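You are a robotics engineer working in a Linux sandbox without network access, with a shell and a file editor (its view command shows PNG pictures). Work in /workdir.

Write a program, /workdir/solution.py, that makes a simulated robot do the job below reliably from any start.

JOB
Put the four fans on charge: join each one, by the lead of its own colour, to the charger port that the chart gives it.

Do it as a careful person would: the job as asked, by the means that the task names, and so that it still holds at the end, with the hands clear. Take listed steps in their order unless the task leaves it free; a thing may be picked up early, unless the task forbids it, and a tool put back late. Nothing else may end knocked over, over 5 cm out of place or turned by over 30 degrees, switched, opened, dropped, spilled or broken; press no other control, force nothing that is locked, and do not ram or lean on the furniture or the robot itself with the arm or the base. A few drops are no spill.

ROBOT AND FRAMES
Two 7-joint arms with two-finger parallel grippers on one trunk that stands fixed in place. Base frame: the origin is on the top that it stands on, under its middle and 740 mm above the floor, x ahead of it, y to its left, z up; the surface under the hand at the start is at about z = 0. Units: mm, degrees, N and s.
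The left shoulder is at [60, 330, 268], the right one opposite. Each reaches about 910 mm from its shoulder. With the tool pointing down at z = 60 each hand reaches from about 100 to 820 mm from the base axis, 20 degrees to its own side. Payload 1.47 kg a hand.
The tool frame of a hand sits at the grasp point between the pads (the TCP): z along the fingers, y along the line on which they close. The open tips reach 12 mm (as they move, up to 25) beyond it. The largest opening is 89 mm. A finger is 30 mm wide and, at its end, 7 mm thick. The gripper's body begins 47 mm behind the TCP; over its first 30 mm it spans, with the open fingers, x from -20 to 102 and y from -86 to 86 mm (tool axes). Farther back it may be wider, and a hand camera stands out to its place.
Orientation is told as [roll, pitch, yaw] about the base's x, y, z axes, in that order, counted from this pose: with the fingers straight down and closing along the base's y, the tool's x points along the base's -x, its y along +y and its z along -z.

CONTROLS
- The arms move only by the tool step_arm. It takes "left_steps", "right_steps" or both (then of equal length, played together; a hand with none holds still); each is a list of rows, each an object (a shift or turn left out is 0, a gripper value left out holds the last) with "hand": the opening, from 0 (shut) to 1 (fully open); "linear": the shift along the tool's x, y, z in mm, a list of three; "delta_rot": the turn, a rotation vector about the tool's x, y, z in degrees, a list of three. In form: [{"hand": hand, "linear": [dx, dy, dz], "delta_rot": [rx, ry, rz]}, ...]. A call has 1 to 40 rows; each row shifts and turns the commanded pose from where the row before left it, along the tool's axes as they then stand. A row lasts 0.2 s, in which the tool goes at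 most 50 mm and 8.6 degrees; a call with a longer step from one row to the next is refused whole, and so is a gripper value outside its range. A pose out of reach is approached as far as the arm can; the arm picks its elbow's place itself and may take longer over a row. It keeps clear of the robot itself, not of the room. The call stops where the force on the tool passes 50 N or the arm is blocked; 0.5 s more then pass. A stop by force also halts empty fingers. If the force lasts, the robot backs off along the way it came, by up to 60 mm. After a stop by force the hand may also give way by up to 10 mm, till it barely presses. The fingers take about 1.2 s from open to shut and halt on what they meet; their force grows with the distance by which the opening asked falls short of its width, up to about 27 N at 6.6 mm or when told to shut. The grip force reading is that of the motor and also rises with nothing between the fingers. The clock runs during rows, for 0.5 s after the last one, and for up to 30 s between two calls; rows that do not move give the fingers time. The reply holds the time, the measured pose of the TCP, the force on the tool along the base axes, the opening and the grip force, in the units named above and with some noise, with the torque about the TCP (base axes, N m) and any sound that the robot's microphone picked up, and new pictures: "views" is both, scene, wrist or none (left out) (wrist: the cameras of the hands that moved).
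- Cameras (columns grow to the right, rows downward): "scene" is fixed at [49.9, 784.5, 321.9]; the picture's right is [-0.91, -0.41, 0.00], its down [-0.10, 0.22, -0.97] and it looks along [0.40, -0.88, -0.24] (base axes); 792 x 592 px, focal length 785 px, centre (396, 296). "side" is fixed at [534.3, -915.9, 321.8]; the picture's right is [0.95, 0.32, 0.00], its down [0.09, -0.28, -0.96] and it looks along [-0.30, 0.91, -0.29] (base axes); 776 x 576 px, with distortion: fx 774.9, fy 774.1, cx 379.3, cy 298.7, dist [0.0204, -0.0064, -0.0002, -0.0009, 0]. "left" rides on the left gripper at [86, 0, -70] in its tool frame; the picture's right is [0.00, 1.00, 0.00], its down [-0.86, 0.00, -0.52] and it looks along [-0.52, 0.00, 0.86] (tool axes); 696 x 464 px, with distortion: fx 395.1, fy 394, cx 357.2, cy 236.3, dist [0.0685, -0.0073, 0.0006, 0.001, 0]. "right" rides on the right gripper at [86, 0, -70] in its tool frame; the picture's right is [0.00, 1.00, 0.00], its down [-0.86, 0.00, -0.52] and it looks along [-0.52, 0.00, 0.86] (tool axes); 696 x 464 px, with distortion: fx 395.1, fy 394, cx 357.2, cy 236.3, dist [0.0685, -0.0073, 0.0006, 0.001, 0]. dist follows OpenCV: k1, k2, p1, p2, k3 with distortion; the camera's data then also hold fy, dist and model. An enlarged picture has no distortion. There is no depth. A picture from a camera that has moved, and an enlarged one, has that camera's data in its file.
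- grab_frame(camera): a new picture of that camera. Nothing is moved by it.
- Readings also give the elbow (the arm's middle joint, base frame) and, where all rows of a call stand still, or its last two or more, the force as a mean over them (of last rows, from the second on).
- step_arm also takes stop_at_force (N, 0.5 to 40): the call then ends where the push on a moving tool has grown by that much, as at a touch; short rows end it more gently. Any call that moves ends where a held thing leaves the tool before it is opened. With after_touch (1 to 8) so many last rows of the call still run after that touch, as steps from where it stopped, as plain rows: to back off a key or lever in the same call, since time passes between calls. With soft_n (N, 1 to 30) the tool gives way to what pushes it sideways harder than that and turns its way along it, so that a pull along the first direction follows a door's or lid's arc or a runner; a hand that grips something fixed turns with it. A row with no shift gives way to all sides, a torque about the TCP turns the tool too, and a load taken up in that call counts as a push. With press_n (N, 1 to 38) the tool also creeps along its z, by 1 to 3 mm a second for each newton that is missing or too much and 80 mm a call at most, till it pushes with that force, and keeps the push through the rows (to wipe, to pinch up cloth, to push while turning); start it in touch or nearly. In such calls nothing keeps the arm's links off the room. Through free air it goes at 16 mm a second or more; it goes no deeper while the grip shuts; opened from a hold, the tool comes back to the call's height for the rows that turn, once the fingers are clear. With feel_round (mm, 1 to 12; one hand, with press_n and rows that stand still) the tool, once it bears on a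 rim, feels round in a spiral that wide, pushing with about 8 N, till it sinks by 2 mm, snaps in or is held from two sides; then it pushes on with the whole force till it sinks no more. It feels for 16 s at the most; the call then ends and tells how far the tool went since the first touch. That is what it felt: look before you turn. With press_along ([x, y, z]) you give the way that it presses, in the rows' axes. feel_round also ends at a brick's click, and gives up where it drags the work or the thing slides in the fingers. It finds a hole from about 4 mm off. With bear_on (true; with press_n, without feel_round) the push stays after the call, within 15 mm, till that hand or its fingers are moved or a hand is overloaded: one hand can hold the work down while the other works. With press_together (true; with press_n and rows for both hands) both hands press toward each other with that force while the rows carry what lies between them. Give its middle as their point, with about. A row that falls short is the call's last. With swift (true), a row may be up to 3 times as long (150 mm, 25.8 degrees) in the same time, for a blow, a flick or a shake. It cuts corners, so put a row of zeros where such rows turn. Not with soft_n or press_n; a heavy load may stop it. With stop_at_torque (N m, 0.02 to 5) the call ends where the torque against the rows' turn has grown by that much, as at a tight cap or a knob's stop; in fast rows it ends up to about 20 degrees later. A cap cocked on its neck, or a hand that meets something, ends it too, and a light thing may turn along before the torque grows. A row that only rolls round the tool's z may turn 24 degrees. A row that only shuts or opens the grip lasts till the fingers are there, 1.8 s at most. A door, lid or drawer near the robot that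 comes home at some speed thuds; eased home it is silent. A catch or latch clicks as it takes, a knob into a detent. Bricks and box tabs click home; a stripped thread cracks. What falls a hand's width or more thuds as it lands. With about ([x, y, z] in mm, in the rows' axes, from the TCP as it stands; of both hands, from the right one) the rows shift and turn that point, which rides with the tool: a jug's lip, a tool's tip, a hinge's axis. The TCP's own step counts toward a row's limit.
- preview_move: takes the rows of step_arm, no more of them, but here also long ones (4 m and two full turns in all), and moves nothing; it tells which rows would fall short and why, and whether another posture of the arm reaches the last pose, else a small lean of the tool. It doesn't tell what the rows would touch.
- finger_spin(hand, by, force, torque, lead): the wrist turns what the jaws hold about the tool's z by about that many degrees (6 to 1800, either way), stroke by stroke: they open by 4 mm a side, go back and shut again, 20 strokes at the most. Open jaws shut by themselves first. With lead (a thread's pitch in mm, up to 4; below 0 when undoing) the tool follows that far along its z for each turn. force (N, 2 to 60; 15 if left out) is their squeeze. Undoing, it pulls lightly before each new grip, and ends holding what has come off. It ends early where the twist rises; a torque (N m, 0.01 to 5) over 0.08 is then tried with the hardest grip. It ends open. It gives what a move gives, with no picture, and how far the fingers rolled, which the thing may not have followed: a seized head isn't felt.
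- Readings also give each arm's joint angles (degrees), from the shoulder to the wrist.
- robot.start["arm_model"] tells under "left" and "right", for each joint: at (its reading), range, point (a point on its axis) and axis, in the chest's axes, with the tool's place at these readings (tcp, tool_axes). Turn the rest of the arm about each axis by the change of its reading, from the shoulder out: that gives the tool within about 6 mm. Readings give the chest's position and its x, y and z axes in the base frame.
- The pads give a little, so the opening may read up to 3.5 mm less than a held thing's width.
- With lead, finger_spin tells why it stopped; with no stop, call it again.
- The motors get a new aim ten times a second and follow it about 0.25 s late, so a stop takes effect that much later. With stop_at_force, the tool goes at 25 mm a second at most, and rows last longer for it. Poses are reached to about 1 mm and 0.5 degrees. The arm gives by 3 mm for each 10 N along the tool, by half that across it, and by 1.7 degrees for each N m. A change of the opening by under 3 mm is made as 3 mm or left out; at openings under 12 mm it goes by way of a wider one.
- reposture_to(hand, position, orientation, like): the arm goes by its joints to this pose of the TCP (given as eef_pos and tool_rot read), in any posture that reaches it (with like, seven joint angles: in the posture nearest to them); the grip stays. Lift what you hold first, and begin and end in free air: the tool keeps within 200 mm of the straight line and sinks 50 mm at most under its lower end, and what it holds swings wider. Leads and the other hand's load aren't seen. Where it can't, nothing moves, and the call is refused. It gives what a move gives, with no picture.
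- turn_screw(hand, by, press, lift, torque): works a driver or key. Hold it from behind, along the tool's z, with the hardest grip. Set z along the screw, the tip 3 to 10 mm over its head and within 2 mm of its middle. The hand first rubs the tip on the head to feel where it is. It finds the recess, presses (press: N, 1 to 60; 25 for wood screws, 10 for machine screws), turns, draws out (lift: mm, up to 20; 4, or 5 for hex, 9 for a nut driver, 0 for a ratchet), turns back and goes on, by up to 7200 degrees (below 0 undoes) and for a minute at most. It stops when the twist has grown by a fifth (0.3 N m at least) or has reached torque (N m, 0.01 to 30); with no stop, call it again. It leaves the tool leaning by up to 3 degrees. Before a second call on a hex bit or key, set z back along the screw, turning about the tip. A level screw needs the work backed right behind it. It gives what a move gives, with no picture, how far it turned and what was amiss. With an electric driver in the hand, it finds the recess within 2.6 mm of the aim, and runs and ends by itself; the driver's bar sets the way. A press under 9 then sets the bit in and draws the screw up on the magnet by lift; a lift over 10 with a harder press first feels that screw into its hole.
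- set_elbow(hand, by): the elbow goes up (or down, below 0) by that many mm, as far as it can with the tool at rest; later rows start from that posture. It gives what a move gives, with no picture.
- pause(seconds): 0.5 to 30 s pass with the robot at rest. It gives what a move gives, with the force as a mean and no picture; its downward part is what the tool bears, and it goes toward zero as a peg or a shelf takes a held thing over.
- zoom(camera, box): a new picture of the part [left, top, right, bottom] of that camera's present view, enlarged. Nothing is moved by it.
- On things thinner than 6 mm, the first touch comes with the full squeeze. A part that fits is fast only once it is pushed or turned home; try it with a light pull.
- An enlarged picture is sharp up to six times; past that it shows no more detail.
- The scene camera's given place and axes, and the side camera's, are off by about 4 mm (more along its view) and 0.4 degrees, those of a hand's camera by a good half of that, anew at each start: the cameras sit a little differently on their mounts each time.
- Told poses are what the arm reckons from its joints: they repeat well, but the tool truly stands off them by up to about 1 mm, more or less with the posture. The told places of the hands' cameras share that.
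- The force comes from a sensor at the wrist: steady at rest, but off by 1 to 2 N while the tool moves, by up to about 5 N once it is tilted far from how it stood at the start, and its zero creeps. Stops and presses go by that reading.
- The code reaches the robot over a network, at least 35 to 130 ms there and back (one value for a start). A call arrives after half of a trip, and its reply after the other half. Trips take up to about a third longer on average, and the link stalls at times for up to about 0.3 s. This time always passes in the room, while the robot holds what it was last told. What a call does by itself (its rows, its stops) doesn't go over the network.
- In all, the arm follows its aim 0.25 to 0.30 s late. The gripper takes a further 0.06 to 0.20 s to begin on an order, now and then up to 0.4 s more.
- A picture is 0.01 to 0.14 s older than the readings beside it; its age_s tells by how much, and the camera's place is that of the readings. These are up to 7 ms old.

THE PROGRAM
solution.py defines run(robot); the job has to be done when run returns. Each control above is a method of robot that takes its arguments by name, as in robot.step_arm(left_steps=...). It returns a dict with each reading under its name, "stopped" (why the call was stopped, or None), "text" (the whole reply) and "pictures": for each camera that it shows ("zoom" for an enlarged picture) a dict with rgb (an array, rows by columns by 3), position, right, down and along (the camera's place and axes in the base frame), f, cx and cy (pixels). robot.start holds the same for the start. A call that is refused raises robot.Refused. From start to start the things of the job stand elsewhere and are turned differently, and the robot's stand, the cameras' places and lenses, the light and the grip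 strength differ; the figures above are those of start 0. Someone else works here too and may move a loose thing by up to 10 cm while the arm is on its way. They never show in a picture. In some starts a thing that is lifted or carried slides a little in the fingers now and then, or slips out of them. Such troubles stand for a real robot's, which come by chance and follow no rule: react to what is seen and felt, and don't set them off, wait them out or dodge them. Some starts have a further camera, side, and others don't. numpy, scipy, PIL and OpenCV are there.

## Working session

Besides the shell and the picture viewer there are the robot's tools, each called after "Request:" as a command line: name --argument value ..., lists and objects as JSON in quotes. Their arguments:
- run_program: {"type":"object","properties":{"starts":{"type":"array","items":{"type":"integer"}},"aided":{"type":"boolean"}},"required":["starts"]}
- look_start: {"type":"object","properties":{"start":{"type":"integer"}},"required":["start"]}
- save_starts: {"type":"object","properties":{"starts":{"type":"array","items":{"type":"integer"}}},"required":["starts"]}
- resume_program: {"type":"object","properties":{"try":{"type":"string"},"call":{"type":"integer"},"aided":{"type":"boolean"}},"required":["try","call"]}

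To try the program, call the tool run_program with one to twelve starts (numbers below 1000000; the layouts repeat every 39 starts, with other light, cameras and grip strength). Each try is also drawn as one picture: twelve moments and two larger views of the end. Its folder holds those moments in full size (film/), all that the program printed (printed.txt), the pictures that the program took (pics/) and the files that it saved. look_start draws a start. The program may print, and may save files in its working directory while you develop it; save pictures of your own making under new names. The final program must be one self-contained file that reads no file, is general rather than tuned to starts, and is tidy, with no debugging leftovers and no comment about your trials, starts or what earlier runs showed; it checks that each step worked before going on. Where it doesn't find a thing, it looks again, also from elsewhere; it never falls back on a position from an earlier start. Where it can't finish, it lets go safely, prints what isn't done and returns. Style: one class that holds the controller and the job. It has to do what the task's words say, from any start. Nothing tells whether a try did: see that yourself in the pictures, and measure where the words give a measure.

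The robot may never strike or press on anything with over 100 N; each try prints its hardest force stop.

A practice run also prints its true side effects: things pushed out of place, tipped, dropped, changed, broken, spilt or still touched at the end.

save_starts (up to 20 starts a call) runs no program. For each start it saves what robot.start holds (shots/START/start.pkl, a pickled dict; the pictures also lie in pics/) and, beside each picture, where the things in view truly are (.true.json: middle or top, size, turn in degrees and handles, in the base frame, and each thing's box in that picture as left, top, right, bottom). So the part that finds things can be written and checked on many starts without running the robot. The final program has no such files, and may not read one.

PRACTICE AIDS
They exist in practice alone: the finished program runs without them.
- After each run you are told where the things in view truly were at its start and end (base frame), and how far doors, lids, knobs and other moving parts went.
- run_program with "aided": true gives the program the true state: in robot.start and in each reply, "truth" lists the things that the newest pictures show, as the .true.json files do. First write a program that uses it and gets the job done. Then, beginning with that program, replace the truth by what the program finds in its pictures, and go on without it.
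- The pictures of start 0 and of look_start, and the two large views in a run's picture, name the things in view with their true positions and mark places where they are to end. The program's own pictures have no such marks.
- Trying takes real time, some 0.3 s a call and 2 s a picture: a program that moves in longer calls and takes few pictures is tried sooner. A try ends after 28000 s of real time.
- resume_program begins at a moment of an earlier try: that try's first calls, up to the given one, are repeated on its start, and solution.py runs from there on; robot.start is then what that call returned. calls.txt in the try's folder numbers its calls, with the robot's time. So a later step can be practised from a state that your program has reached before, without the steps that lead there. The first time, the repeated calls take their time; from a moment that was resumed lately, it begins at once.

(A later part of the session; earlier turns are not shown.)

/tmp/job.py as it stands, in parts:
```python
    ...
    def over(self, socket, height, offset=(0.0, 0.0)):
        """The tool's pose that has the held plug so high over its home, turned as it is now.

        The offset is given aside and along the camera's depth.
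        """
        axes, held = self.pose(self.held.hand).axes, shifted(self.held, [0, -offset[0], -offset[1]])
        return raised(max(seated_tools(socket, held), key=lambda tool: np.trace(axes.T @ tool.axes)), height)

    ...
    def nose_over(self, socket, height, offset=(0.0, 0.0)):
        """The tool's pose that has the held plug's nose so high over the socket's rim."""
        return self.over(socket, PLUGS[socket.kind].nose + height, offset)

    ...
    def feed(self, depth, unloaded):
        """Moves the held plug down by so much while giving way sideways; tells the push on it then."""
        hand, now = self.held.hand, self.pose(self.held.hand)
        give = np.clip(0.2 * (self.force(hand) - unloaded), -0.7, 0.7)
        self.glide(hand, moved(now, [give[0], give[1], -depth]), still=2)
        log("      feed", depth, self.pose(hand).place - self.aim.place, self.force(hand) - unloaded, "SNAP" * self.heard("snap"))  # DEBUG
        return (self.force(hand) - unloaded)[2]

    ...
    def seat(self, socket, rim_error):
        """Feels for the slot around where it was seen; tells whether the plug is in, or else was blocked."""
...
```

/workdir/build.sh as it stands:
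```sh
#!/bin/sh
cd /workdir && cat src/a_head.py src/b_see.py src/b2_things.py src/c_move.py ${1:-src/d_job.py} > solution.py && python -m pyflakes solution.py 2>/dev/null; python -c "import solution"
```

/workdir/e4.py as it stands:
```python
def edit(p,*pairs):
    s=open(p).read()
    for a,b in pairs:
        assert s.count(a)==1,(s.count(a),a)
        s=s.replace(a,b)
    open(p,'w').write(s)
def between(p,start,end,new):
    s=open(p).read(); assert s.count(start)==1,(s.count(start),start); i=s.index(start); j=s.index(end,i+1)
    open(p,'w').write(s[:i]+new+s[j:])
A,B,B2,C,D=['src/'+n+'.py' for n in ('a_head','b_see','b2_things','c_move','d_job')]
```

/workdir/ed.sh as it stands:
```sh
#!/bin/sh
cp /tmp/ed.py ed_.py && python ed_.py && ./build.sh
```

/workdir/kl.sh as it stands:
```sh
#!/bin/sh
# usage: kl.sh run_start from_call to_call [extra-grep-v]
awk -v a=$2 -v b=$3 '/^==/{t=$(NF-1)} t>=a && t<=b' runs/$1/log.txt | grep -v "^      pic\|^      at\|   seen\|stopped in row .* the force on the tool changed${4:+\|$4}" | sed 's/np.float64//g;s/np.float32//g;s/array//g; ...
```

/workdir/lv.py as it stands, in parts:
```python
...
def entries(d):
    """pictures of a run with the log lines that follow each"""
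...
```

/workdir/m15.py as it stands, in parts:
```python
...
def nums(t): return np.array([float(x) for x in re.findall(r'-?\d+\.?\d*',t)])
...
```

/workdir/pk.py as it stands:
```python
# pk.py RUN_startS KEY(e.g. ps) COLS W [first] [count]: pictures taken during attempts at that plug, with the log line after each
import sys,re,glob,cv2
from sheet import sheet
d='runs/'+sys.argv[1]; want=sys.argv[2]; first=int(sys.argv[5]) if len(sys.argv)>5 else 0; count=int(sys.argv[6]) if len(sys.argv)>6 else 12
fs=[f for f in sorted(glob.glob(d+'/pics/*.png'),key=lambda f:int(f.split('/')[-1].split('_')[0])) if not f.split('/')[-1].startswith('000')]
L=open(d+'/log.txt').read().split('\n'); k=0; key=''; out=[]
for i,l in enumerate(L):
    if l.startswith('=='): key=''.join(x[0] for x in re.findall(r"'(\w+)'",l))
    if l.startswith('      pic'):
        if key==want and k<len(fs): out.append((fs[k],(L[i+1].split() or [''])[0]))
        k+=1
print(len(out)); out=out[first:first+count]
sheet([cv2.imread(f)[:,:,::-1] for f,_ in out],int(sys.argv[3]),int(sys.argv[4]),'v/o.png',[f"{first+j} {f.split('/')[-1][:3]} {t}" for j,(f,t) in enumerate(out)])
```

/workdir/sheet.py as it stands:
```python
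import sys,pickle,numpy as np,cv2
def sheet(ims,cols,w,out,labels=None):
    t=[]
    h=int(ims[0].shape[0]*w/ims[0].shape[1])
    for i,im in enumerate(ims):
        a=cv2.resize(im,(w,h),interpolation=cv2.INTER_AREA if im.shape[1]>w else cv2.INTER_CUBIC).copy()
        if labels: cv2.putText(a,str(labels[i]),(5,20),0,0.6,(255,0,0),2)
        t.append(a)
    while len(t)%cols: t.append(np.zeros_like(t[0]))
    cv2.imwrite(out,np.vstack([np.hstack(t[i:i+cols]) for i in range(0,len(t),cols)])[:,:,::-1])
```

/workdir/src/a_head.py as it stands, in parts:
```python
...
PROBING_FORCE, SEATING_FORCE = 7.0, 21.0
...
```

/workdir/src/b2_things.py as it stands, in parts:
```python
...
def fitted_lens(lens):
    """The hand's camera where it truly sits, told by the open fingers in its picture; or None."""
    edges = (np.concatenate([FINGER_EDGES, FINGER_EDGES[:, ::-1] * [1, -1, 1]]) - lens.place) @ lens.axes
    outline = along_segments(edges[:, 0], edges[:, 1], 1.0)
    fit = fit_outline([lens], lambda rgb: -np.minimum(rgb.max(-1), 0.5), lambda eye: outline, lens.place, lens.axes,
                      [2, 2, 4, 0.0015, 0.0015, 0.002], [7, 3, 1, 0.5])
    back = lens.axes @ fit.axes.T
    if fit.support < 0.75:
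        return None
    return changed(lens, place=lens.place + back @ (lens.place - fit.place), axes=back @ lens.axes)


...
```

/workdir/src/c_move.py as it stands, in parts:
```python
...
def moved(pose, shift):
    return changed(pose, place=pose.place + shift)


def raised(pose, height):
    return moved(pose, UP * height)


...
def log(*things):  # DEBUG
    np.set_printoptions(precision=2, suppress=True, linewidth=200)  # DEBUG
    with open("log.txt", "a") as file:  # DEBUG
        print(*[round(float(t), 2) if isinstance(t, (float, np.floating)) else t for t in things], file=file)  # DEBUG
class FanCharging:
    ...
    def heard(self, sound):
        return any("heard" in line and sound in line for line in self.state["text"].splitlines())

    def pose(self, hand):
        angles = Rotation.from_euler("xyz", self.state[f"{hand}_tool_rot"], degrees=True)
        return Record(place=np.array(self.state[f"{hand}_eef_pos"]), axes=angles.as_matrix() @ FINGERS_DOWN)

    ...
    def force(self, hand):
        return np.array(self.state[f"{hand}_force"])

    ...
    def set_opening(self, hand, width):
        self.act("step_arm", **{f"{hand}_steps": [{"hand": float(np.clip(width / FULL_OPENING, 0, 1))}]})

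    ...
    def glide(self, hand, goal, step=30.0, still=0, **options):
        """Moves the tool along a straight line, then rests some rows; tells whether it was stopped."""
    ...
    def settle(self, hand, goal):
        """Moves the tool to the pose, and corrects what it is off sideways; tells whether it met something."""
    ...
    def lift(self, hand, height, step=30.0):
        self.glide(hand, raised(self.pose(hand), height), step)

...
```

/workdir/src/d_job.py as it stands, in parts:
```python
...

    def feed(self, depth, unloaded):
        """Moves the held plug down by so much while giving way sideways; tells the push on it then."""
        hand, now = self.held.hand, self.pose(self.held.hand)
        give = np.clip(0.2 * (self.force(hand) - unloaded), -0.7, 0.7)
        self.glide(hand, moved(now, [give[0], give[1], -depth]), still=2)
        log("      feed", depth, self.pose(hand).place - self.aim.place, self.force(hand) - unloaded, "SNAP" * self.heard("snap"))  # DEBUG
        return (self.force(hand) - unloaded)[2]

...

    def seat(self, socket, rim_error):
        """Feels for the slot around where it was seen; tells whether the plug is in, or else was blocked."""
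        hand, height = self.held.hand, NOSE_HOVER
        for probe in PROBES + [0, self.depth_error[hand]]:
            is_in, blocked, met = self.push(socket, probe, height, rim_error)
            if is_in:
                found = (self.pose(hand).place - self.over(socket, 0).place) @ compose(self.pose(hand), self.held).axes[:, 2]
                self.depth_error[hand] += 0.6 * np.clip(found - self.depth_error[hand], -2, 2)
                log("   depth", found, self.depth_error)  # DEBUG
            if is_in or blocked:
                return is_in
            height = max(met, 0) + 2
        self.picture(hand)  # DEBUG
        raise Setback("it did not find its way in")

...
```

```bash
cd /workdir && sed -n 418,452p runs/022_start51/log.txt | cut -c1-100; sed -n 284,292p runs/020_start18/log.txt | cut -c1-100; sed -n 250,281p runs/020_start3/log.txt | cut -c1-100
```

```text
      pic 558 right cam [565.791, -79.448, 164.466] [[0.019062, -0.451074, -0.892283], [-0.99973, -0
   slot (array([432.04, -58.26,  42.21]), np.float64(0.4), np.float32(0.5), np.float64(0.55)) False
   socket [432.24 -58.32  42.18] False
      pic 561 right cam [565.975, -55.58, 130.858] [[0.0157, -0.452755, -0.891497], [-0.999824, -0.0
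   tight [ 0.02 -0.14 -0.01] 0.71 (array([-16.35,  -1.06,   0.54]), 0)
      pic 573 right cam [565.447, -54.932, 103.728] [[0.013966, -0.460492, -0.887554], [-0.999814, -
      own 0.4 0.05
   push [0.   0.55] [ 0.89  0.15 12.47]
      feed 2.0 [ 0.69  0.35 10.97] [ 0.2 -0.1 -0.1] 
      feed 2.0 [1.09 0.35 8.97] [0.2 0.  0. ] 
      feed 1.0 [1.19 0.25 7.67] [ 0.1 -0.1  0. ] 
      feed 1.0 [0.79 0.35 6.87] [0.3 0.1 0.2] 
      feed 1.0 [0.89 0.25 6.17] [-0.1 -0.2  1.9] 
      feed 1.0 [0.99 0.25 5.67] [-0.5 -0.3  2.9] 
      feed 1.0 [0.99 0.45 5.27] [-0.7 -0.4  4. ] 
      feed 1.0 [0.99 0.55 5.07] [-1.1 -0.7  5. ] 
      feed 1.0 [0.99 0.45 4.87] [-0.1  0.   6.4] 
      feed 1.0 [1.19 0.45 4.57] [-0.5 -0.6  8.4] 
      feed 2.0 [1.39 0.35 3.87] [-1.7 -1.3 11. ] 
      feed 2.0 [1.99 0.55 2.77] [-0.4 -0.8 12.2] 
      feed 2.0 [2.19 0.15 1.97] [-0.6 -1.2 14.9] 
      feed 2.0 [3.39 0.15 1.37] [-0.1 -1.3 16.5] 
      feed 2.0 [3.39 0.05 1.37] [ 0.3 -0.6 19.1] 
      feed 2.0 [3.49 0.05 1.17] [-1.1 -1.4 23.4] 
      feed -4.0 [ 3.29 -0.05  1.27] [ 1.5  0.4 14.9] 
      feed -4.0 [ 2.59 -0.55  1.37] [2.  1.1 7.2] 
      feed -2.16 [ 2.29 -0.55  1.37] [1.9 1.3 3.7] 
      feed -2.0 [ 1.59 -0.35  1.57] [1.7 1.6 0. ] 
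      feed -2.0 [ 1.69 -0.35  2.57] [ 0.8  0.6 -0.8] 
      feed -2.0 [ 1.79 -0.25  5.07] [0.1 0.2 1.8] 
      feed -2.0 [ 1.59 -0.25  6.87] [ 0.2 -0.2 -0.3] 
      feed -2.0 [ 1.59 -0.55  8.67] [ 0.2 -0.1 -0.1] 
   pushed [0.   0.55] False -0.38 1.34 23.4 -5.33 [ 1.59 -0.55  8.67] -0.1
   sweep [-20.85 -21.57  -0.  ] False 1.0 [-20.41 -21.15   1.87] [ 0.  -0.7  0.2]
   sweep [-21.57  20.85   0.  ] False 1.0 [-21.91  19.75   1.57] [ 0.2 -0.8  0.4]
   slot (array([431.68,  -2.27,  42.2 ]), np.float64(0.7), np.float32(0.48), np.float64(0.54)) False
      pic 333 right cam [565.96, -25.746, 163.408] [[0.008173, -0.448595, -0.893698], [-0.999747, -0
   slot (array([431.93,  -2.57,  42.35]), np.float64(0.2), np.float32(0.98), np.float64(1.0)) False
   socket [431.88  -2.35  42.12] False
      pic 336 right cam [565.639, -0.507, 129.593] [[0.007876, -0.449989, -0.892999], [-0.999523, -0
   tight [-0.09 -0.08  0.  ] 0.69 (array([-16.19,  -0.18,   0.1 ]), 0)
   push [0.  1.2] [ 0.65  0.16 12.85]
      feed 2.0 [ 0.45  0.36 10.55] [0.  0.  0.1] 
      feed 2.0 [0.25 0.06 8.55] [-0.1  0.1  0.1] 
      at 297 right 425.2 [454.  -1. 185.] [ 46.  35. -20.  77.  25.  99.  23.] 2.0 [ 0.  -0.2 -0.4]
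      pic 300 right cam [563.484, 1.989, 199.117] [[0.021901, -0.453671, -0.8909], [-0.9997, -0.0197
   slot (array([432.37,  -2.53,  42.2 ]), np.float64(0.3), np.float32(0.99), np.float64(1.0)) False
      pic 303 right cam [563.423, -3.384, 129.514] [[-0.003652, -0.453996, -0.890996], [-0.999824, -
   slot (array([431.69,  -2.75,  42.2 ]), np.float64(-0.2), np.float32(0.55), np.float64(0.72)) Fals
   socket [432.68  -2.57  42.63] False
      pic 306 right cam [563.765, -1.102, 129.038] [[0.004412, -0.450833, -0.892597], [-0.99993, -0.
   tight [-0.02 -0.17 -0.  ] 0.66 (array([-16.31,  -0.88,   0.73]), 0)
   push [0. 0.] [-0.69  0.92 11.92]
      feed 2.0 [-0.19  0.52  9.52] [ 0.2  0.1 -0.2] 
      feed 2.0 [0.01 0.62 7.82] [ 0.  -0.3  0.2] 
      feed 1.0 [0.11 0.62 7.92] [ 0.1  0.1 -0.1] 
      feed 1.0 [0.11 0.62 6.62] [0.4 0.2 0.3] 
      feed 1.0 [0.11 0.62 5.92] [-0.2  0.   2.9] 
      feed 1.0 [0.11 0.62 5.72] [-0.3  0.   3.2] 
      feed 1.0 [0.41 0.72 4.82] [-0.6 -0.4  3.9] 
      feed 1.0 [0.51 0.82 4.52] [-1.1 -0.9  7. ] 
      feed 1.0 [0.41 0.82 4.52] [-0.5 -1.3  7. ] 
      feed 1.0 [0.41 0.62 4.32] [-0.4 -0.2  7.9] 
      feed 2.0 [0.51 0.32 3.92] [-0.8 -1.  11.7] 
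      feed 2.0 [0.61 0.42 3.12] [-2.1 -1.7 14.8] 
      feed 2.0 [0.81 0.42 2.92] [-3.  -2.  17.8] 
      feed 2.0 [0.71 0.32 2.72] [-2.3 -1.9 21.5] 
      feed -4.0 [0.51 0.22 2.82] [-0.4 -0.1 13.6] 
      feed -4.0 [ 0.01 -0.08  3.22] [2.4 1.6 5.2] 
      feed -2.0 [-1.19 -0.48  3.62] [2.3 1.5 2.4] 
      feed -2.0 [-1.19 -0.48  4.02] [ 1.2  0.4 -1.2] 
      feed -2.0 [-1.19 -0.28  6.32] [0.  0.5 1.3] 
      feed -2.0 [-1.29 -0.28  8.22] [-0.1  0.  -0.1] 
   pushed [0. 0.] False -0.33 1.64 21.5 -3.78 [-1.29 -0.28  8.22] -0.1
      # 333 step_arm [] stopped in row 12 (right hand): the force on the tool changed by as much as 
   sweep -134.7 26.0 30.0 True -0.28 [-21.39 -21.28  -0.08] [ 0.2  0.2 -0.6]
```

```bash
cd /workdir && cat > /tmp/ed.py <<'EOF'
from e4 import *
edit(B2,("fit.support < 0.75:","fit.support < 0.55:"))
between(D,"    def feed(self","    def seat(self",'''    def feed(self, depth, unloaded, line=None):
        """Moves the held plug down by so much while giving way sideways; tells the push on it then.

        The arm bends aside under the push, which would cock a plug that has entered its socket; so
        the tool is steered back over the line, a place that it had, if one is given.
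        """
        hand, now = self.held.hand, self.pose(self.held.hand)
        give = np.clip(0.2 * (self.force(hand) - unloaded), -0.7, 0.7)
        if line is not None:
            give = np.clip(give + 1.2 * (line - now.place), -1.2, 1.2)
        self.glide(hand, moved(now, [give[0], give[1], -depth]), still=2)
        log("      feed", depth, self.pose(hand).place - self.aim.place, self.force(hand) - unloaded, "SNAP" * self.heard("snap"))  # DEBUG
        return (self.force(hand) - unloaded)[2]

    def ease_off(self, unloaded, height=-np.inf):
        """Draws the hand back until it hardly pushes and is above the height; tells the push that is left."""
        hand = self.held.hand
        push = (self.force(hand) - unloaded)[2]
        for _ in range(20):
            if push < 1.5 and self.pose(hand).place[2] > height:
                break
            push = self.feed(-np.clip(0.3 * push, 2.0 if np.isfinite(height) else 1.0, 4.0), unloaded)
        return push

    def press_home(self, unloaded, line):
        """Takes a plug that has caught in its socket short of home higher up, and pushes it the rest of the way."""
        hand = self.held.hand
        for limit in (4.0, SEATING_FORCE + 6):
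            for _ in range(25):
                if self.feed(1.0, unloaded, line) > limit or self.heard("snap"):
                    break
            snapped = self.heard("snap")
            self.ease_off(unloaded)
            if snapped:
                return
            self.set_opening(hand, self.held.across + 4)
            self.lift(hand, 3)
            self.set_opening(hand, 0)
        self.jammed.add(self.held.key)

    def push(self, socket, offset, height, rim_error):
        """Feels from this height over the rim whether the nose enters, and if so pushes it home.

        A socket yields under the nose and its rim does not. Tells whether the plug is in, whether
        something lay in its way, and how high over the rim it first met anything.
        """
        hand, rim = self.held.hand, self.nose_over(socket, 0, offset)
        self.aim = self.over(socket, 0)  # DEBUG
        if self.settle(hand, raised(rim, height)):
            return False, True, height
        unloaded, pushes, heights, snapped, line = self.force(hand), [0.0], [height], False, None
        log("   push", offset, self.pose(hand).place - self.aim.place)  # DEBUG

        def height_at(push):
            return np.interp(push, np.maximum.accumulate(pushes), heights)

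        while not snapped and pushes[-1] < SEATING_FORCE and heights[-1] > -15 and len(pushes) < 55:
            if line is None and pushes[-1] > PROBING_FORCE:
                if height_at(2.0) - height_at(PROBING_FORCE) < 1.0 or height_at(2.0) > rim_error:
                    break
                line = self.pose(hand).place
            pushes.append(self.feed(2.0 if heights[-1] > 3 and max(pushes) < 1 else 1.0, unloaded, line))
            heights.append(self.pose(hand).place[2] - rim.place[2])
            snapped = self.heard("snap")
        met, stiff = height_at(2.0), max(pushes) >= SEATING_FORCE
        left = self.ease_off(unloaded, -np.inf if snapped else rim.place[2] + max(met, 0) + 1)
        log("   pushed", offset, snapped, met, met - height_at(PROBING_FORCE), max(pushes), heights[-1], self.pose(hand).place - self.aim.place, left)  # DEBUG
        caught = not snapped and max(pushes) > 14 and left < -1.0
        if caught:
            self.press_home(unloaded, line)
        return snapped or caught, met > rim_error or stiff and met - heights[-1] > 2.5, met

''')
EOF
./ed.sh; grep -h -B3 -A1 "astray" runs/022_start55/log.txt | cut -c1-420 | head -60
```

```text
   refused right [   5. -204.   98.] [-15. -90.  83. 159.  56. 139. 144.] it found no way there; nothing moved
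   short [   4.62 -204.48   98.25] [-4.72  7.68 69.45] time: 1285.8 left_eef_pos: [299.4, 499.4, 349.9] left_tool_rot: [0.2, 0.0, 90.0] left_force: [0.0, 0.3, -0.5] left_wrist_torque: [-0.06, 0.0, 0.01] left_grip_width: 21.3 left_finger_force: 0.1 left_joint angles: [17.3, -46.2, -32.6, 127.1, -23.0, 94.0, -98.1] left_elbow: [-103.8, 410.9, 503.1] right
      at 787 right 1285.8 [   5. -204.   98.] [-15. -90.  83. 159.  56. 139. 144.] 73.0 [0.3 0.6 0.2]
   astray 70.03 time: 1285.8 left_eef_pos: [299.4, 499.4, 349.9] left_tool_rot: [0.2, 0.0, 90.0] left_force: [0.0, 0.3, -0.5] left_wrist_torque: [-0.06, 0.0, 0.01] left_grip_width: 21.3 left_finger_force: 0.1 left_joint angles: [17.3, -46.2, -32.6, 127.1, -23.0, 94.0, -98.1] left_elbow: [-103.8, 410.9, 503.1] right
      at 789 right 1290.0 [ 109. -308.  402.] [ 37. -62.  -2. 128.  -2. 130. 140.] 5.0 [-0.3  0.5 -0.1]
--
   refused left [  38. -172.   98.] [  96.   16.   -3.  120.    1.   44. -115.] it found no way there; nothing moved
   short [  37.66 -171.69   98.49] [20.74 26.99 30.11] time: 1346.6 left_eef_pos: [58.4, -144.7, 128.6] left_tool_rot: [1.5, 1.0, -23.3] left_force: [-0.5, 0.2, -0.1] left_wrist_torque: [-0.07, -0.07, 0.01] left_grip_width: 21.3 left_finger_force: 0.0 left_joint angles: [84.2, 9.4, 6.0, 122.5, -0.8, 49.9, -112.6] left_elbow: [65.0, 230.1, 548.9] left ha
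      at 835 left 1346.6 [  38. -172.   98.] [  96.   16.   -3.  120.    1.   44. -115.] 12.0 [-0.5  0.2 -0.1]
   astray 45.44 time: 1346.6 left_eef_pos: [58.4, -144.7, 128.6] left_tool_rot: [1.5, 1.0, -23.3] left_force: [-0.5, 0.2, -0.1] left_wrist_torque: [-0.07, -0.07, 0.01] left_grip_width: 21.3 left_finger_force: 0.0 left_joint angles: [84.2, 9.4, 6.0, 122.5, -0.8, 49.9, -112.6] left_elbow: [65.0, 230.1, 548.9] left ha
      at 836 left 1348.7 [159. 124. 281.] [  65.  -36.   -0.  138.   -1.   93. -107.] 0.0 [-1.4  0.6 -0.1]
--
   refused left [  38. -172.   98.] [  96.   16.   -3.  120.    1.   44. -115.] it found no way there; nothing moved
   short [  37.66 -171.69   98.49] [19.34 27.19 29.41] time: 1361.2 left_eef_pos: [57.0, -144.5, 127.9] left_tool_rot: [1.6, 1.6, -23.4] left_force: [-0.6, 0.2, -0.1] left_wrist_torque: [-0.05, -0.09, 0.01] left_grip_width: 21.3 left_finger_force: 0.1 left_joint angles: [83.7, 9.7, 6.5, 122.2, -0.3, 50.3, -113.2] left_elbow: [65.0, 228.9, 548.1] left ha
      at 841 left 1361.2 [  38. -172.   98.] [  96.   16.   -3.  120.    1.   44. -115.] 12.0 [-0.6  0.2 -0.1]
   astray 44.48 time: 1361.2 left_eef_pos: [57.0, -144.5, 127.9] left_tool_rot: [1.6, 1.6, -23.4] left_force: [-0.6, 0.2, -0.1] left_wrist_torque: [-0.05, -0.09, 0.01] left_grip_width: 21.3 left_finger_force: 0.1 left_joint angles: [83.7, 9.7, 6.5, 122.2, -0.3, 50.3, -113.2] left_elbow: [65.0, 228.9, 548.1] left ha
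   plan left 90.0 1.31 [  93.   16.   -0.  120.    0.   44. -114.] False
   refused left [  38. -172.   98.] [  93.   16.   -0.  120.    0.   44. -114.] it found no way there; nothing moved
   short [  37.66 -171.69   98.49] [19.54 27.39 29.51] time: 1362.9 left_eef_pos: [57.2, -144.3, 128.0] left_tool_rot: [1.6, 1.6, -23.4] left_force: [-0.6, 0.1, -0.1] left_wrist_torque: [-0.04, -0.09, 0.0] left_grip_width: 21.3 left_finger_force: 0.1 left_joint angles: [83.7, 9.6, 6.5, 122.3, -0.3, 50.2, -113.2] left_elbow: [65.0, 228.9, 548.1] left han
      at 843 left 1362.9 [  38. -172.   98.] [  93.   16.   -0.  120.    0.   44. -114.] 9.0 [-0.6  0.1 -0.1]
   astray 44.75 time: 1362.9 left_eef_pos: [57.2, -144.3, 128.0] left_tool_rot: [1.6, 1.6, -23.4] left_force: [-0.6, 0.1, -0.1] left_wrist_torque: [-0.04, -0.09, 0.0] left_grip_width: 21.3 left_finger_force: 0.1 left_joint angles: [83.7, 9.6, 6.5, 122.3, -0.3, 50.2, -113.2] left_elbow: [65.0, 228.9, 548.1] left han
      at 844 left 1365.2 [158. 124. 281.] [  63.  -36.    1.  138.    0.   93. -108.] 0.0 [-1.3  0.2 -0.1]
--
   refused left [  38. -172.   98.] [  93.   16.   -0.  120.    0.   44. -114.] it found no way there; nothing moved
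   short [  37.66 -171.69   98.49] [20.94 26.89 29.61] time: 1377.1 left_eef_pos: [58.6, -144.8, 128.1] left_tool_rot: [1.6, 0.9, -23.9] left_force: [-0.6, 0.4, 0.0] left_wrist_torque: [-0.09, -0.09, 0.0] left_grip_width: 21.3 left_finger_force: 0.0 left_joint angles: [80.9, 9.6, 9.5, 122.5, -1.8, 49.9, -112.5] left_elbow: [66.9, 230.1, 548.1] left hand
      at 849 left 1377.1 [  38. -172.   98.] [  93.   16.   -0.  120.    0.   44. -114.] 12.0 [-0.6  0.4  0. ]
   astray 45.15 time: 1377.1 left_eef_pos: [58.6, -144.8, 128.1] left_tool_rot: [1.6, 0.9, -23.9] left_force: [-0.6, 0.4, 0.0] left_wrist_torque: [-0.09, -0.09, 0.0] left_grip_width: 21.3 left_finger_force: 0.0 left_joint angles: [80.9, 9.6, 9.5, 122.5, -1.8, 49.9, -112.5] left_elbow: [66.9, 230.1, 548.1] left hand
   plan left 90.0 1.32 [  86.   16.    6.  120.   -3.   44. -112.] False
   refused left [  38. -172.   98.] [  86.   16.    6.  120.   -3.   44. -112.] it found no way there; nothing moved
   short [  37.66 -171.69   98.49] [21.14 27.09 29.61] time: 1378.8 left_eef_pos: [58.8, -144.6, 128.1] left_tool_rot: [1.5, 0.9, -23.9] left_force: [-0.7, 0.3, 0.0] left_wrist_torque: [-0.07, -0.1, 0.0] left_grip_width: 21.3 left_finger_force: 0.1 left_joint angles: [80.9, 9.5, 9.5, 122.5, -1.8, 49.8, -112.5] left_elbow: [66.9, 230.1, 548.1] left hand 
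      at 851 left 1378.8 [  38. -172.   98.] [  86.   16.    6.  120.   -3.   44. -112.] 7.0 [-0.7  0.3  0. ]
   astray 45.36 time: 1378.8 left_eef_pos: [58.8, -144.6, 128.1] left_tool_rot: [1.5, 0.9, -23.9] left_force: [-0.7, 0.3, 0.0] left_wrist_torque: [-0.07, -0.1, 0.0] left_grip_width: 21.3 left_finger_force: 0.1 left_joint angles: [80.9, 9.5, 9.5, 122.5, -1.8, 49.8, -112.5] left_elbow: [66.9, 230.1, 548.1] left hand 
      at 852 left 1381.7 [159. 124. 281.] [  64.  -36.    2.  138.   -1.   93. -106.] 0.0 [-1.2  0.4 -0.2]
--
   refused left [  38. -172.   98.] [  86.   16.    6.  120.   -3.   44. -112.] it found no way there; nothing moved
   short [  37.66 -171.69   98.49] [20.54 28.09 30.71] time: 1393.6 left_eef_pos: [58.2, -143.6, 129.2] left_tool_rot: [2.4, 0.2, -23.7] left_force: [-1.0, 0.3, 0.0] left_wrist_torque: [-0.06, -0.15, 0.0] left_grip_width: 21.3 left_finger_force: 0.1 left_joint angles: [78.7, 9.7, 12.2, 122.1, -3.5, 50.7, -110.7] left_elbow: [69.0, 230.0, 548.1] left han
      at 857 left 1393.6 [  38. -172.   98.] [  86.   16.    6.  120.   -3.   44. -112.] 8.0 [-1.   0.3  0. ]
   astray 46.41 time: 1393.6 left_eef_pos: [58.2, -143.6, 129.2] left_tool_rot: [2.4, 0.2, -23.7] left_force: [-1.0, 0.3, 0.0] left_wrist_torque: [-0.06, -0.15, 0.0] left_grip_width: 21.3 left_finger_force: 0.1 left_joint angles: [78.7, 9.7, 12.2, 122.1, -3.5, 50.7, -110.7] left_elbow: [69.0, 230.0, 548.1] left han
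   plan left 90.0 1.32 [  84.   16.    9.  120.   -3.   45. -112.] False
   refused left [  38. -172.   98.] [  84.   16.    9.  120.   -3.   45. -112.] it found no way there; nothing moved
   short [  37.66 -171.69   98.49] [20.74 28.19 30.81] time: 1395.3 left_eef_pos: [58.4, -143.5, 129.3] left_tool_rot: [2.3, 0.2, -23.7] left_force: [-0.9, 0.2, 0.0] left_wrist_torque: [-0.06, -0.14, 0.0] left_grip_width: 21.3 left_finger_force: 0.2 left_joint angles: [78.7, 9.6, 12.2, 122.2, -3.5, 50.7, -110.7] left_elbow: [69.0, 230.0, 548.1] left han
      at 859 left 1395.3 [  38. -172.   98.] [  84.   16.    9.  120.   -3.   45. -112.] 6.0 [-0.9  0.2  0. ]
   astray 46.63 time: 1395.3 left_eef_pos: [58.4, -143.5, 129.3] left_tool_rot: [2.3, 0.2, -23.7] left_force: [-0.9, 0.2, 0.0] left_wrist_torque: [-0.06, -0.14, 0.0] left_grip_width: 21.3 left_finger_force: 0.2 left_joint angles: [78.7, 9.6, 12.2, 122.2, -3.5, 50.7, -110.7] left_elbow: [69.0, 230.0, 548.1] left han
      at 860 left 1398.1 [159. 125. 281.] [  63.  -36.    4.  138.   -2.   94. -106.] 0.0 [-1.5  0.5 -0.3]
--
   refused left [  38. -172.   98.] [  84.   16.    9.  120.   -3.   45. -112.] it found no way there; nothing moved
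   short [  37.66 -171.69   98.49] [20.64 27.99 30.81] time: 1410.0 left_eef_pos: [58.3, -143.7, 129.3] left_tool_rot: [2.1, -0.2, -23.8] left_force: [-0.7, 0.1, -0.1] left_wrist_torque: [-0.04, -0.11, 0.0] left_grip_width: 21.3 left_finger_force: 0.1 left_joint angles: [76.7, 9.5, 14.4, 122.6, -4.4, 50.2, -110.0] left_elbow: [70.1, 231.2, 549.2] left h
      at 865 left 1410.0 [  38. -172.   98.] [  84.   16.    9.  120.   -3.   45. -112.] 7.0 [-0.7  0.1 -0.1]
   astray 46.46 time: 1410.0 left_eef_pos: [58.3, -143.7, 129.3] left_tool_rot: [2.1, -0.2, -23.8] left_force: [-0.7, 0.1, -0.1] left_wrist_torque: [-0.04, -0.11, 0.0] left_grip_width: 21.3 left_finger_force: 0.1 left_joint angles: [76.7, 9.5, 14.4, 122.6, -4.4, 50.2, -110.0] left_elbow: [70.1, 231.2, 549.2] left h
   plan left 90.0 1.33 [  80.   16.   13.  120.   -5.   45. -110.] False
   refused left [  38. -172.   98.] [  80.   16.   13.  120.   -5.   45. -110.] it found no way there; nothing moved
   short [  37.66 -171.69   98.49] [20.84 27.89 31.01] time: 1411.7 left_eef_pos: [58.5, -143.8, 129.5] left_tool_rot: [2.1, -0.2, -23.7] left_force: [-0.6, 0.2, 0.0] left_wrist_torque: [-0.05, -0.09, 0.0] left_grip_width: 21.3 left_finger_force: 0.1 left_joint angles: [76.6, 9.5, 14.3, 122.6, -4.4, 50.2, -110.0] left_elbow: [70.1, 231.2, 549.2] left ha
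      at 867 left 1411.7 [  38. -172.   98.] [  80.   16.   13.  120.   -5.   45. -110.] 7.0 [-0.6  0.2  0. ]
   astray 46.62 time: 1411.7 left_eef_pos: [58.5, -143.8, 129.5] left_tool_rot: [2.1, -0.2, -23.7] left_force: [-0.6, 0.2, 0.0] left_wrist_torque: [-0.05, -0.09, 0.0] left_grip_width: 21.3 left_finger_force: 0.1 left_joint angles: [76.6, 9.5, 14.3, 122.6, -4.4, 50.2, -110.0] left_elbow: [70.1, 231.2, 549.2] left ha
      at 868 left 1413.9 [153. 107. 275.] [  60.  -34.    9.  138.   -0.   91. -108.] 0.0 [-1.1  0.1 -0.5]
--
   refused left [  38. -172.   98.] [  80.   16.   13.  120.   -5.   45. -110.] it found no way there; nothing moved
   short [  37.66 -171.69   98.49] [26.74 27.69 52.01] time: 1427.4 left_eef_pos: [64.4, -144.0, 150.5] left_tool_rot: [1.8, -1.9, -23.0] left_force: [-0.6, 0.1, -0.1] left_wrist_torque: [-0.04, -0.09, 0.0] left_grip_width: 21.3 left_finger_force: 0.1 left_joint angles: [71.2, 7.2, 19.7, 122.0, -6.1, 52.3, -108.4] left_elbow: [71.0, 243.1, 552.0] left h
      at 873 left 1427.4 [  38. -172.   98.] [  80.   16.   13.  120.   -5.   45. -110.] 9.0 [-0.6  0.1 -0.1]
   astray 64.71 time: 1427.4 left_eef_pos: [64.4, -144.0, 150.5] left_tool_rot: [1.8, -1.9, -23.0] left_force: [-0.6, 0.1, -0.1] left_wrist_torque: [-0.04, -0.09, 0.0] left_grip_width: 21.3 left_finger_force: 0.1 left_joint angles: [71.2, 7.2, 19.7, 122.0, -6.1, 52.3, -108.4] left_elbow: [71.0, 243.1, 552.0] left h
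```

```bash
cd /workdir && ./kl.sh 022_start55 760 1560 "feed\|   push \|slot\|astray\|short\|refused" | cut -c1-330 | head -120; python pk.py 022_start55 ys 5 380 0 25
```

```text
== ('yellow', 'small') 464 762.8 69.51
 awkward it was not found
 pieces 1571 [ -17.09 -229.44 3.5 ] [(([ 75., -211., 5.]), 26, 145), (([ 88., -221., 4.]), 43, 140), (([ 100., -231., 4.]), 58, 140), (([ 112., -241., 4.]), 73, 138), (([
 plan right 35.0 1.26 [ 42. -93. 94. 157. 40. 103. 98.] False
 touch [ 0.58 0.07 -2.71] [-0.8 0.6 0.3]
 shut [ 0.68 0.17 -1.21] [-0.2 0.6 -0.3] 0.8
 plan right 35.0 1.46 [ 44. -98. 95. 159. 42. 106. 95.] False
 touch [-0.59 0.62 -2.86] [-0.5 0.4 0.3]
 shut [ 0.01 0.52 -1.26] [-0.2 0.4 0. ] 1.1
 plan right 35.0 1.18 [ 45. -62. 90. 158. 26. 87. 119.] False
 touch [-0.17 0.13 -3.64] [-0.6 0.4 0. ]
 shut [-0.27 -0.07 -2.24] [-0.1 0.4 -0.3] 2.0
 spots []
SETBACK ('yellow', 'small') it was not found
== ('yellow', 'small') 569 939.5 101.83
 plan right 38.0 2.51 [-11. -78. 82. 159. 55. 129. 150.] [ 58. 4. -29. 121. 19. 90. 21.]
 plan right 38.0 2.85 [-14. -98. 84. 156. 55. 144. 137.] [ 58. 4. -29. 121. 19. 90. 21.]
 plan right 38.0 3.25 [ -14. -100. 84. 156. 54. 146. 135.] [ 58. 4. -29. 121. 19. 90. 21.]
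 plan right 38.0 3.79 [ 131. -47. -77. 167. -12. 73. -126.] [ 74. 6. -45. 121. 20. 90. 20.]
 plan right 38.0 3.97 [169. 77. -98. 159. 55. 128. 151.] [ 74. 6. -45. 121. 20. 90. 20.]
 plan right 38.0 4.38 [ 121. -31. -60. 168. 5. 72. -142.] [ 65. 5. -36. 121. 19. 90. 21.]
 awkward no hand can take it where it lies
 plan right 35.0 2.36 [-67. 92. -83. 165. 42. 93. 92.] False
 plan right 35.0 2.47 [113. -89. 96. 165. 41. 92. 94.] False
 plan right 35.0 2.56 [112. -85. 95. 165. 39. 89. 96.] False
 plan right 35.0 2.68 [112. -80. 94. 166. 36. 86. 100.] False
 plan right 35.0 2.78 [112. -76. 93. 166. 34. 84. 103.] False
 plan right 35.0 2.81 [112. -75. 92. 166. 33. 83. 104.] False
 pieces 1615 [ -22.46 -223.74 4.51] [(([ 74., -211., 4.]), 28, 142), (([ 85., -220., 5.]), 42, 137), (([ 96., -231., 4.]), 56, 132), (([ 106., -241., 5.]), 71, 131), (([ 
 plan right 35.0 0.96 [ 98. 81. -96. 155. 46. 128. 136.] False
 plan right 20.0 0.96 [ 91. -33. -103. 154. -3. 86. -147.] False
 plan right 20.0 0.96 [ 94. -26. -105. 154. 1. 86. -152.] False
 plan right 35.0 0.97 [ 97. 83. -95. 155. 46. 130. 134.] False
 plan right 35.0 1.01 [ 102. 55. -100. 158. 41. 111. 153.] False
 plan right 20.0 1.02 [ 82. 60. -81. 148. 40. 118. 144.] False
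 plan right 35.0 0.79 [ 82. -59. -89. 157. -26. 90. -125.] False
 plan right 35.0 0.79 [ 82. -54. -87. 158. -23. 88. -128.] False
 plan right 35.0 0.8 [ 82. -60. -89. 157. -27. 90. -124.] False
 plan right 35.0 0.82 [ 83. -64. -90. 157. -29. 92. -121.] False
 plan right 35.0 0.82 [ 82. -51. -87. 158. -21. 87. -130.] False
 plan left 60.0 1.54 [ 74. 41. -6. 79. 25. 83. -143.] False
 touch [-0.02 0.13 -3.54] [-1.2 -0.2 0.8]
 shut [-0.02 0.23 -1.34] [-1.4 -0.4 0.8] 0.0
 plan left 60.0 1.47 [ 76. 34. -7. 92. 31. 73. -134.] False
 touch [-0.16 0.08 -3.11] [-1.1 -0.5 0.6]
 shut [-0.26 -0.12 -2.21] [-0.9 -0.6 -0.1] 1.1
 plan left 60.0 1.46 [ 75. 34. -5. 93. 30. 72. -134.] False
 plan left 60.0 1.46 [ 80. 34. -11. 92. 33. 74. -136.] False
 plan left 60.0 1.46 [ 82. 34. -13. 92. 34. 74. -136.] False
 plan left 60.0 1.46 [ 73. 34. -1. 93. 28. 72. -133.] False
 plan left 60.0 1.46 [ 83. 35. -15. 92. 35. 75. -137.] False
 plan left 60.0 1.46 [ 71. 34. 0. 93. 27. 71. -132.] False
 plan right 35.0 1.88 [ 114. 58. -100. 161. 52. 115. 161.] False
 touch [ 0.41 -1.01 -0.59] [0.2 0.2 1.1]
 shut [ 0.41 -0.71 0.21] [0.2 0.2 0.4] 0.0
SETBACK ('yellow', 'small') no hand can take it where it lies
== ('yellow', 'small') 667 1073.1 114.35
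 awkward it was not found
 pieces 1642 [ -18.64 -224.03 3.5 ] [(([ 74., -211., 5.]), 28, 143), (([ 85., -220., 5.]), 42, 136), (([ 95., -230., 4.]), 57, 136), (([ 105., -236., 12.]), 71, 135), (([
 plan right 35.0 1.26 [ 40. -94. 94. 157. 41. 105. 98.] False
 touch [-0.16 0.21 -2.84] [-0.4 1.1 0.9]
 shut [-0.36 0.01 -1.24] [-0.3 0.8 0.8] 0.8
 plan right 35.0 1.16 [ 43. -63. 90. 157. 27. 88. 119.] False
 touch [-0.21 0.32 -3.6 ] [-0.4 0.6 0.3]
 shut [-0.21 0.22 -2.5 ] [0. 0.5 0.1] 1.7
 spots []
SETBACK ('yellow', 'small') it was not found
== ('yellow', 'small') 773 1240.4 150.05
 plan right 38.0 2.66 [-15. -90. 83. 159. 56. 139. 144.] [ 58. 4. -29. 121. 19. 90. 21.]
 plan right 38.0 2.76 [-13. -82. 82. 160. 56. 132. 150.] [ 58. 4. -29. 121. 19. 90. 21.]
 plan right 38.0 3.56 [130. -86. -93. 166. -40. 89. -96.] [ 74. 6. -45. 121. 20. 90. 20.]
 plan right 38.0 3.86 [167. 80. -98. 160. 56. 131. 151.] [ 74. 6. -45. 121. 20. 90. 20.]
 plan right 38.0 3.87 [ -7. -56. 76. 163. 52. 112. 164.] [ 58. 4. -29. 121. 19. 90. 21.]
 awkward no hand can take it where it lies
 plan right 35.0 3.41 [ 73. 62. 97. 159. -53. 118. -157.] False
 plan right 35.0 3.53 [-107. -63. -83. 159. -53. 119. -157.] False
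 plan right 35.0 3.97 [-108. -56. -82. 159. -51. 114. -160.] False
 plan right 35.0 4.28 [105. -70. 91. 165. 29. 81. 108.] False
 plan right 35.0 4.31 [-75. 69. -89. 165. 29. 81. 108.] False
 plan right 35.0 4.38 [ 107. -103. 99. 161. 46. 101. 87.] False
 plan right 35.0 3.88 [-111. -93. -85. 160. -57. 144. -143.] False
 plan right 35.0 4.02 [-112. -82. -84. 162. -57. 135. -150.] False
 plan right 35.0 4.13 [-110. -97. -86. 159. -56. 148. -140.] False
 plan right 35.0 5.23 [108. -92. 98. 168. 43. 92. 91.] False
 plan right 35.0 5.3 [-118. -56. -77. 164. -54. 114. -165.] False
 plan right 35.0 5.39 [ 110. -105. 102. 166. 49. 101. 84.] False
 pieces 1444 [ -23.92 -219.83 4.5 ] [(([ 38., -172., 4.]), 24, 153), (([ 51., -179., 5.]), 39, 147), (([ 63., -187., 4.]), 53, 150), (([ 76., -194., 5.]), 68, 154), (([ 8
 plan right 35.0 3.08 [ 39. -21. 88. 152. -3. 79. 152.] False
 plan right 35.0 3.13 [ 39. -48. 91. 152. 16. 82. 130.] False
 plan right 35.0 3.14 [ 40. -16. 86. 152. -7. 80. 157.] False
 plan right 35.0 3.15 [ 39. -56. 92. 151. 21. 84. 124.] False
 plan right 35.0 3.15 [ 39. -58. 92. 151. 23. 85. 122.] False
 plan right 35.0 3.16 [ 39. -61. 92. 151. 24. 86. 120.] False
 plan right 35.0 1.06 [ 47. -24. 81. 156. -3. 78. 149.] False
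 plan right 35.0 1.06 [ 47. -25. 82. 156. -2. 78. 148.] False
 plan right 35.0 1.1 [ 44. -40. 87. 156. 10. 79. 135.] False
 plan right 35.0 1.12 [ 44. -47. 89. 155. 15. 80. 130.] False
 plan right 35.0 1.14 [ 43. -55. 90. 155. 20. 82. 124.] False
 plan right 35.0 1.16 [ 43. -60. 91. 154. 24. 84. 119.] False
 plan left 90.0 1.31 [ 96. 16. -3. 120. 1. 44. -115.] False
 plan left 90.0 1.31 [ 93. 16. -0. 120. 0. 44. -114.] False
 plan left 90.0 1.32 [ 86. 16. 6. 120. -3. 44. -112.] False
 plan left 90.0 1.32 [ 84. 16. 9. 120. -3. 45. -112.] False
 plan left 90.0 1.33 [ 80. 16. 13. 120. -5. 45. -110.] False
 plan left 90.0 1.41 [ 94. 16. -2. 120. 1. 44. 65.] False
 plan right 35.0 1.26 [ 50. -96. 95. 156. 42. 100. 93.] False
 plan right 35.0 1.27 [ 50. -97. 95. 155. 42. 101. 92.] False
 plan right 35.0 1.37 [ 50. -100. 95. 155. 43. 103. 91.] False
 plan right 35.0 1.4 [ 51. -47. 86. 160. 13. 78. 128.] False
 plan right 35.0 1.43 [ 54. -31. 78. 160. 1. 76. 142.] False
 plan right 35.0 1.44 [ 52. -39. 83. 160. 7. 76. 135.] False
 plan right 35.0 1.94 [ 52. -99. 97. 162. 44. 100. 89.] False
 plan right 35.0 1.97 [ 52. -96. 97. 163. 43. 98. 91.] False
 plan right 35.0 2.02 [ 52. -91. 95. 163. 41. 95. 94.] False
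 plan right 35.0 2.02 [ 52. -91. 95. 163. 41. 95. 95.] False
 plan right 35.0 2.07 [ 51. -86. 94. 164. 39. 92. 97.] False
 plan right 35.0 2.08 [ 51. -86. 94. 164. 38. 92. 98.] False
 plan right 60.0 3.59 [-36. -70. 61. 167. 51. 106. 167.] False
 plan right 60.0 3.68 [ 89. -110. -80. 167. -53. 110. -81.] False
 touch [ 0.03 0.19 -2.79] [0.5 0.3 0.8]
50
```

View /workdir/v/o.png

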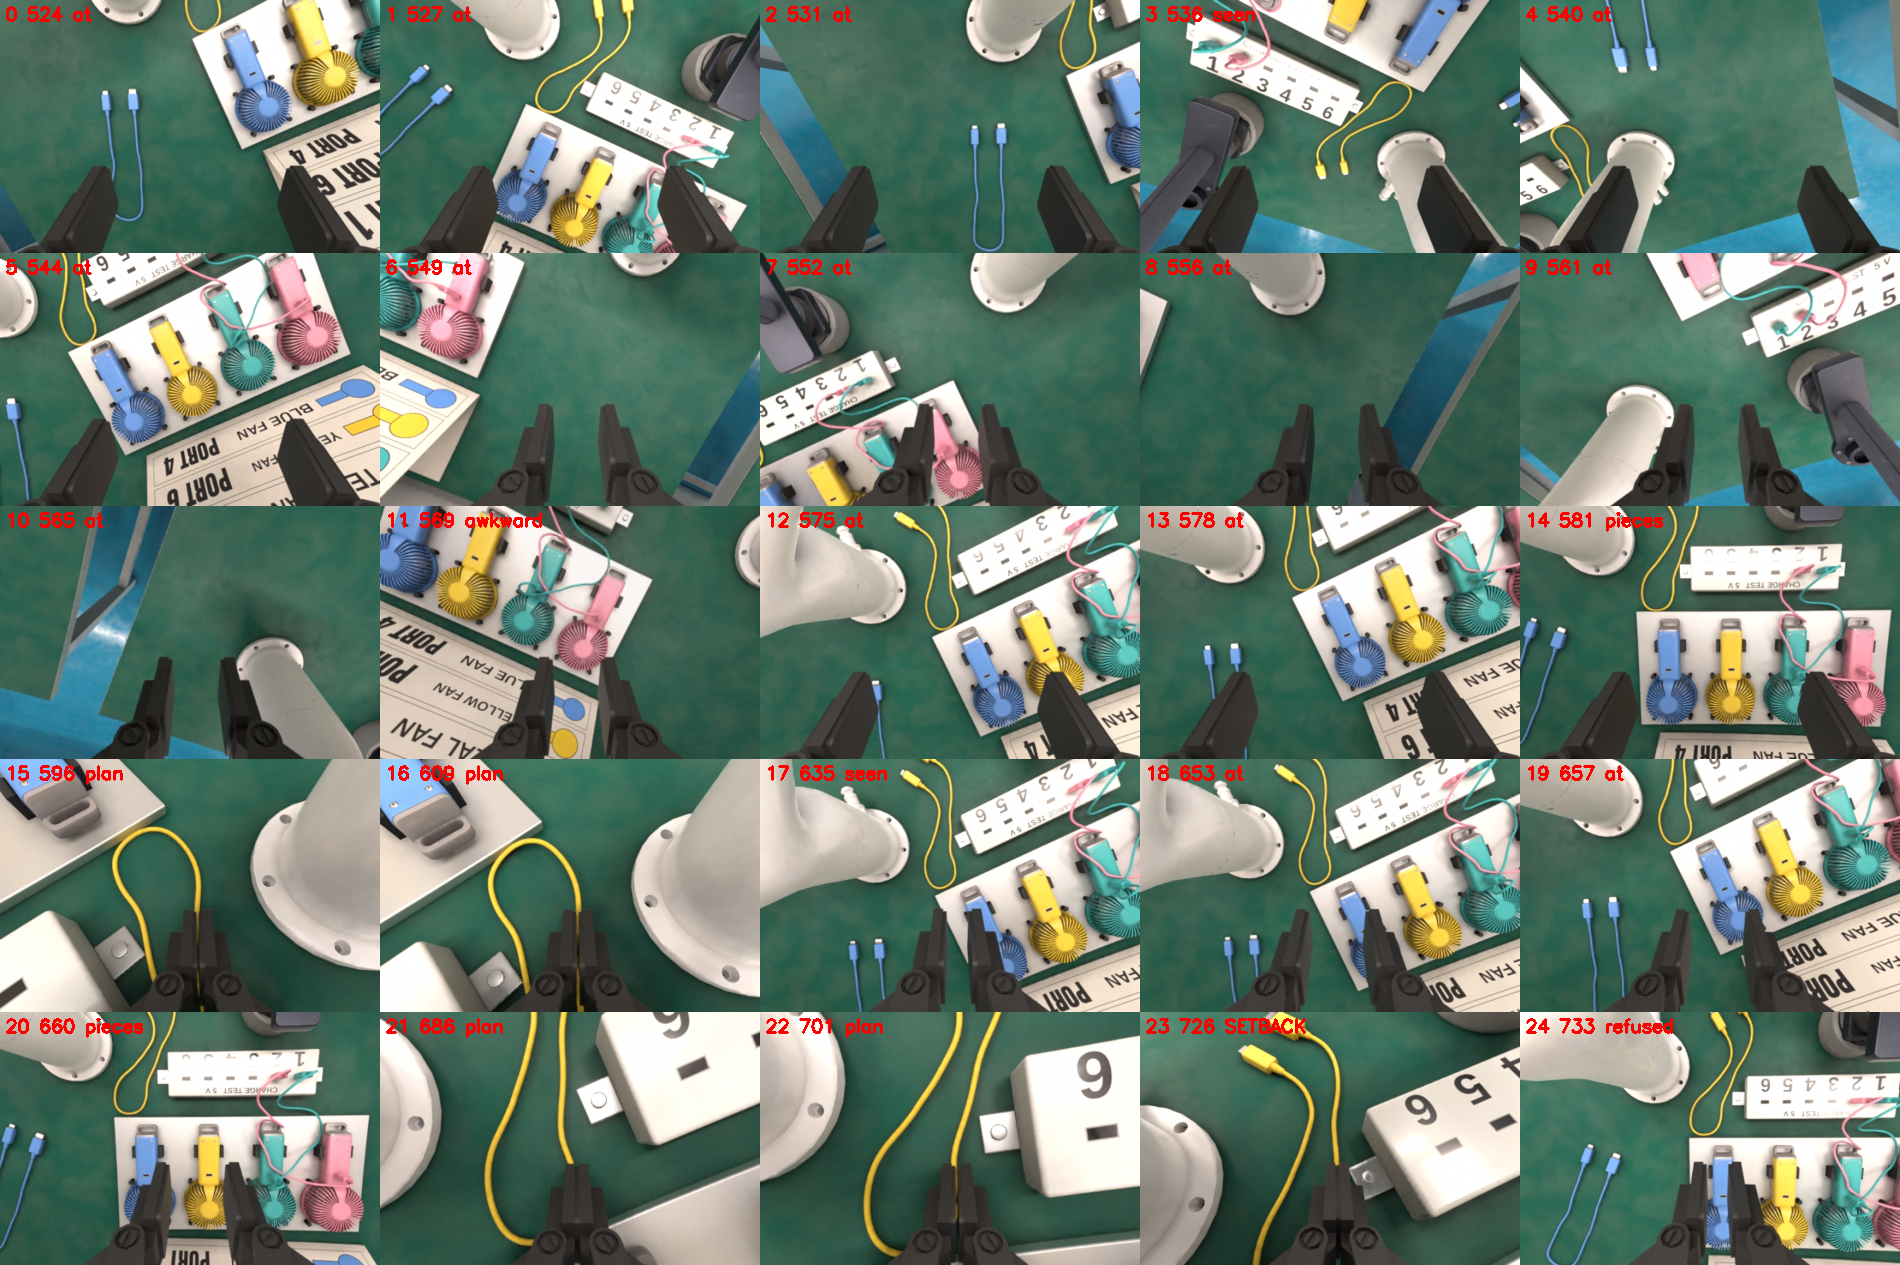

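```bash
cd /workdir && cat > m42.py <<'EOF'
from lv import *
import sys
kind=sys.argv[1]; ims=[];labs=[]
for d in sorted(glob.glob('runs/022_start*')):
    for e in entries(d):
        if e.lines and e.lines[0].strip().startswith('own') and e.key[1]==kind:
            v=nums(e.lines[0])
            bad=v[0]>0.02 if len(v)==1 else v[1]>0.09
            if bad or (kind=='large' and v[0]>=0.02):
                ims.append(cv2.imread(e.file)[:,:,::-1]); labs.append(f"{d[-2:]} {e.key[0][0]} {e.file.split('/')[-1][:4]} {v}")
print(len(ims)); a=int(sys.argv[2])
sheet(ims[a:a+30],6,320,'v/o.png',labs[a:a+30])
EOF
python m42.py large 0
```

```text
26
```

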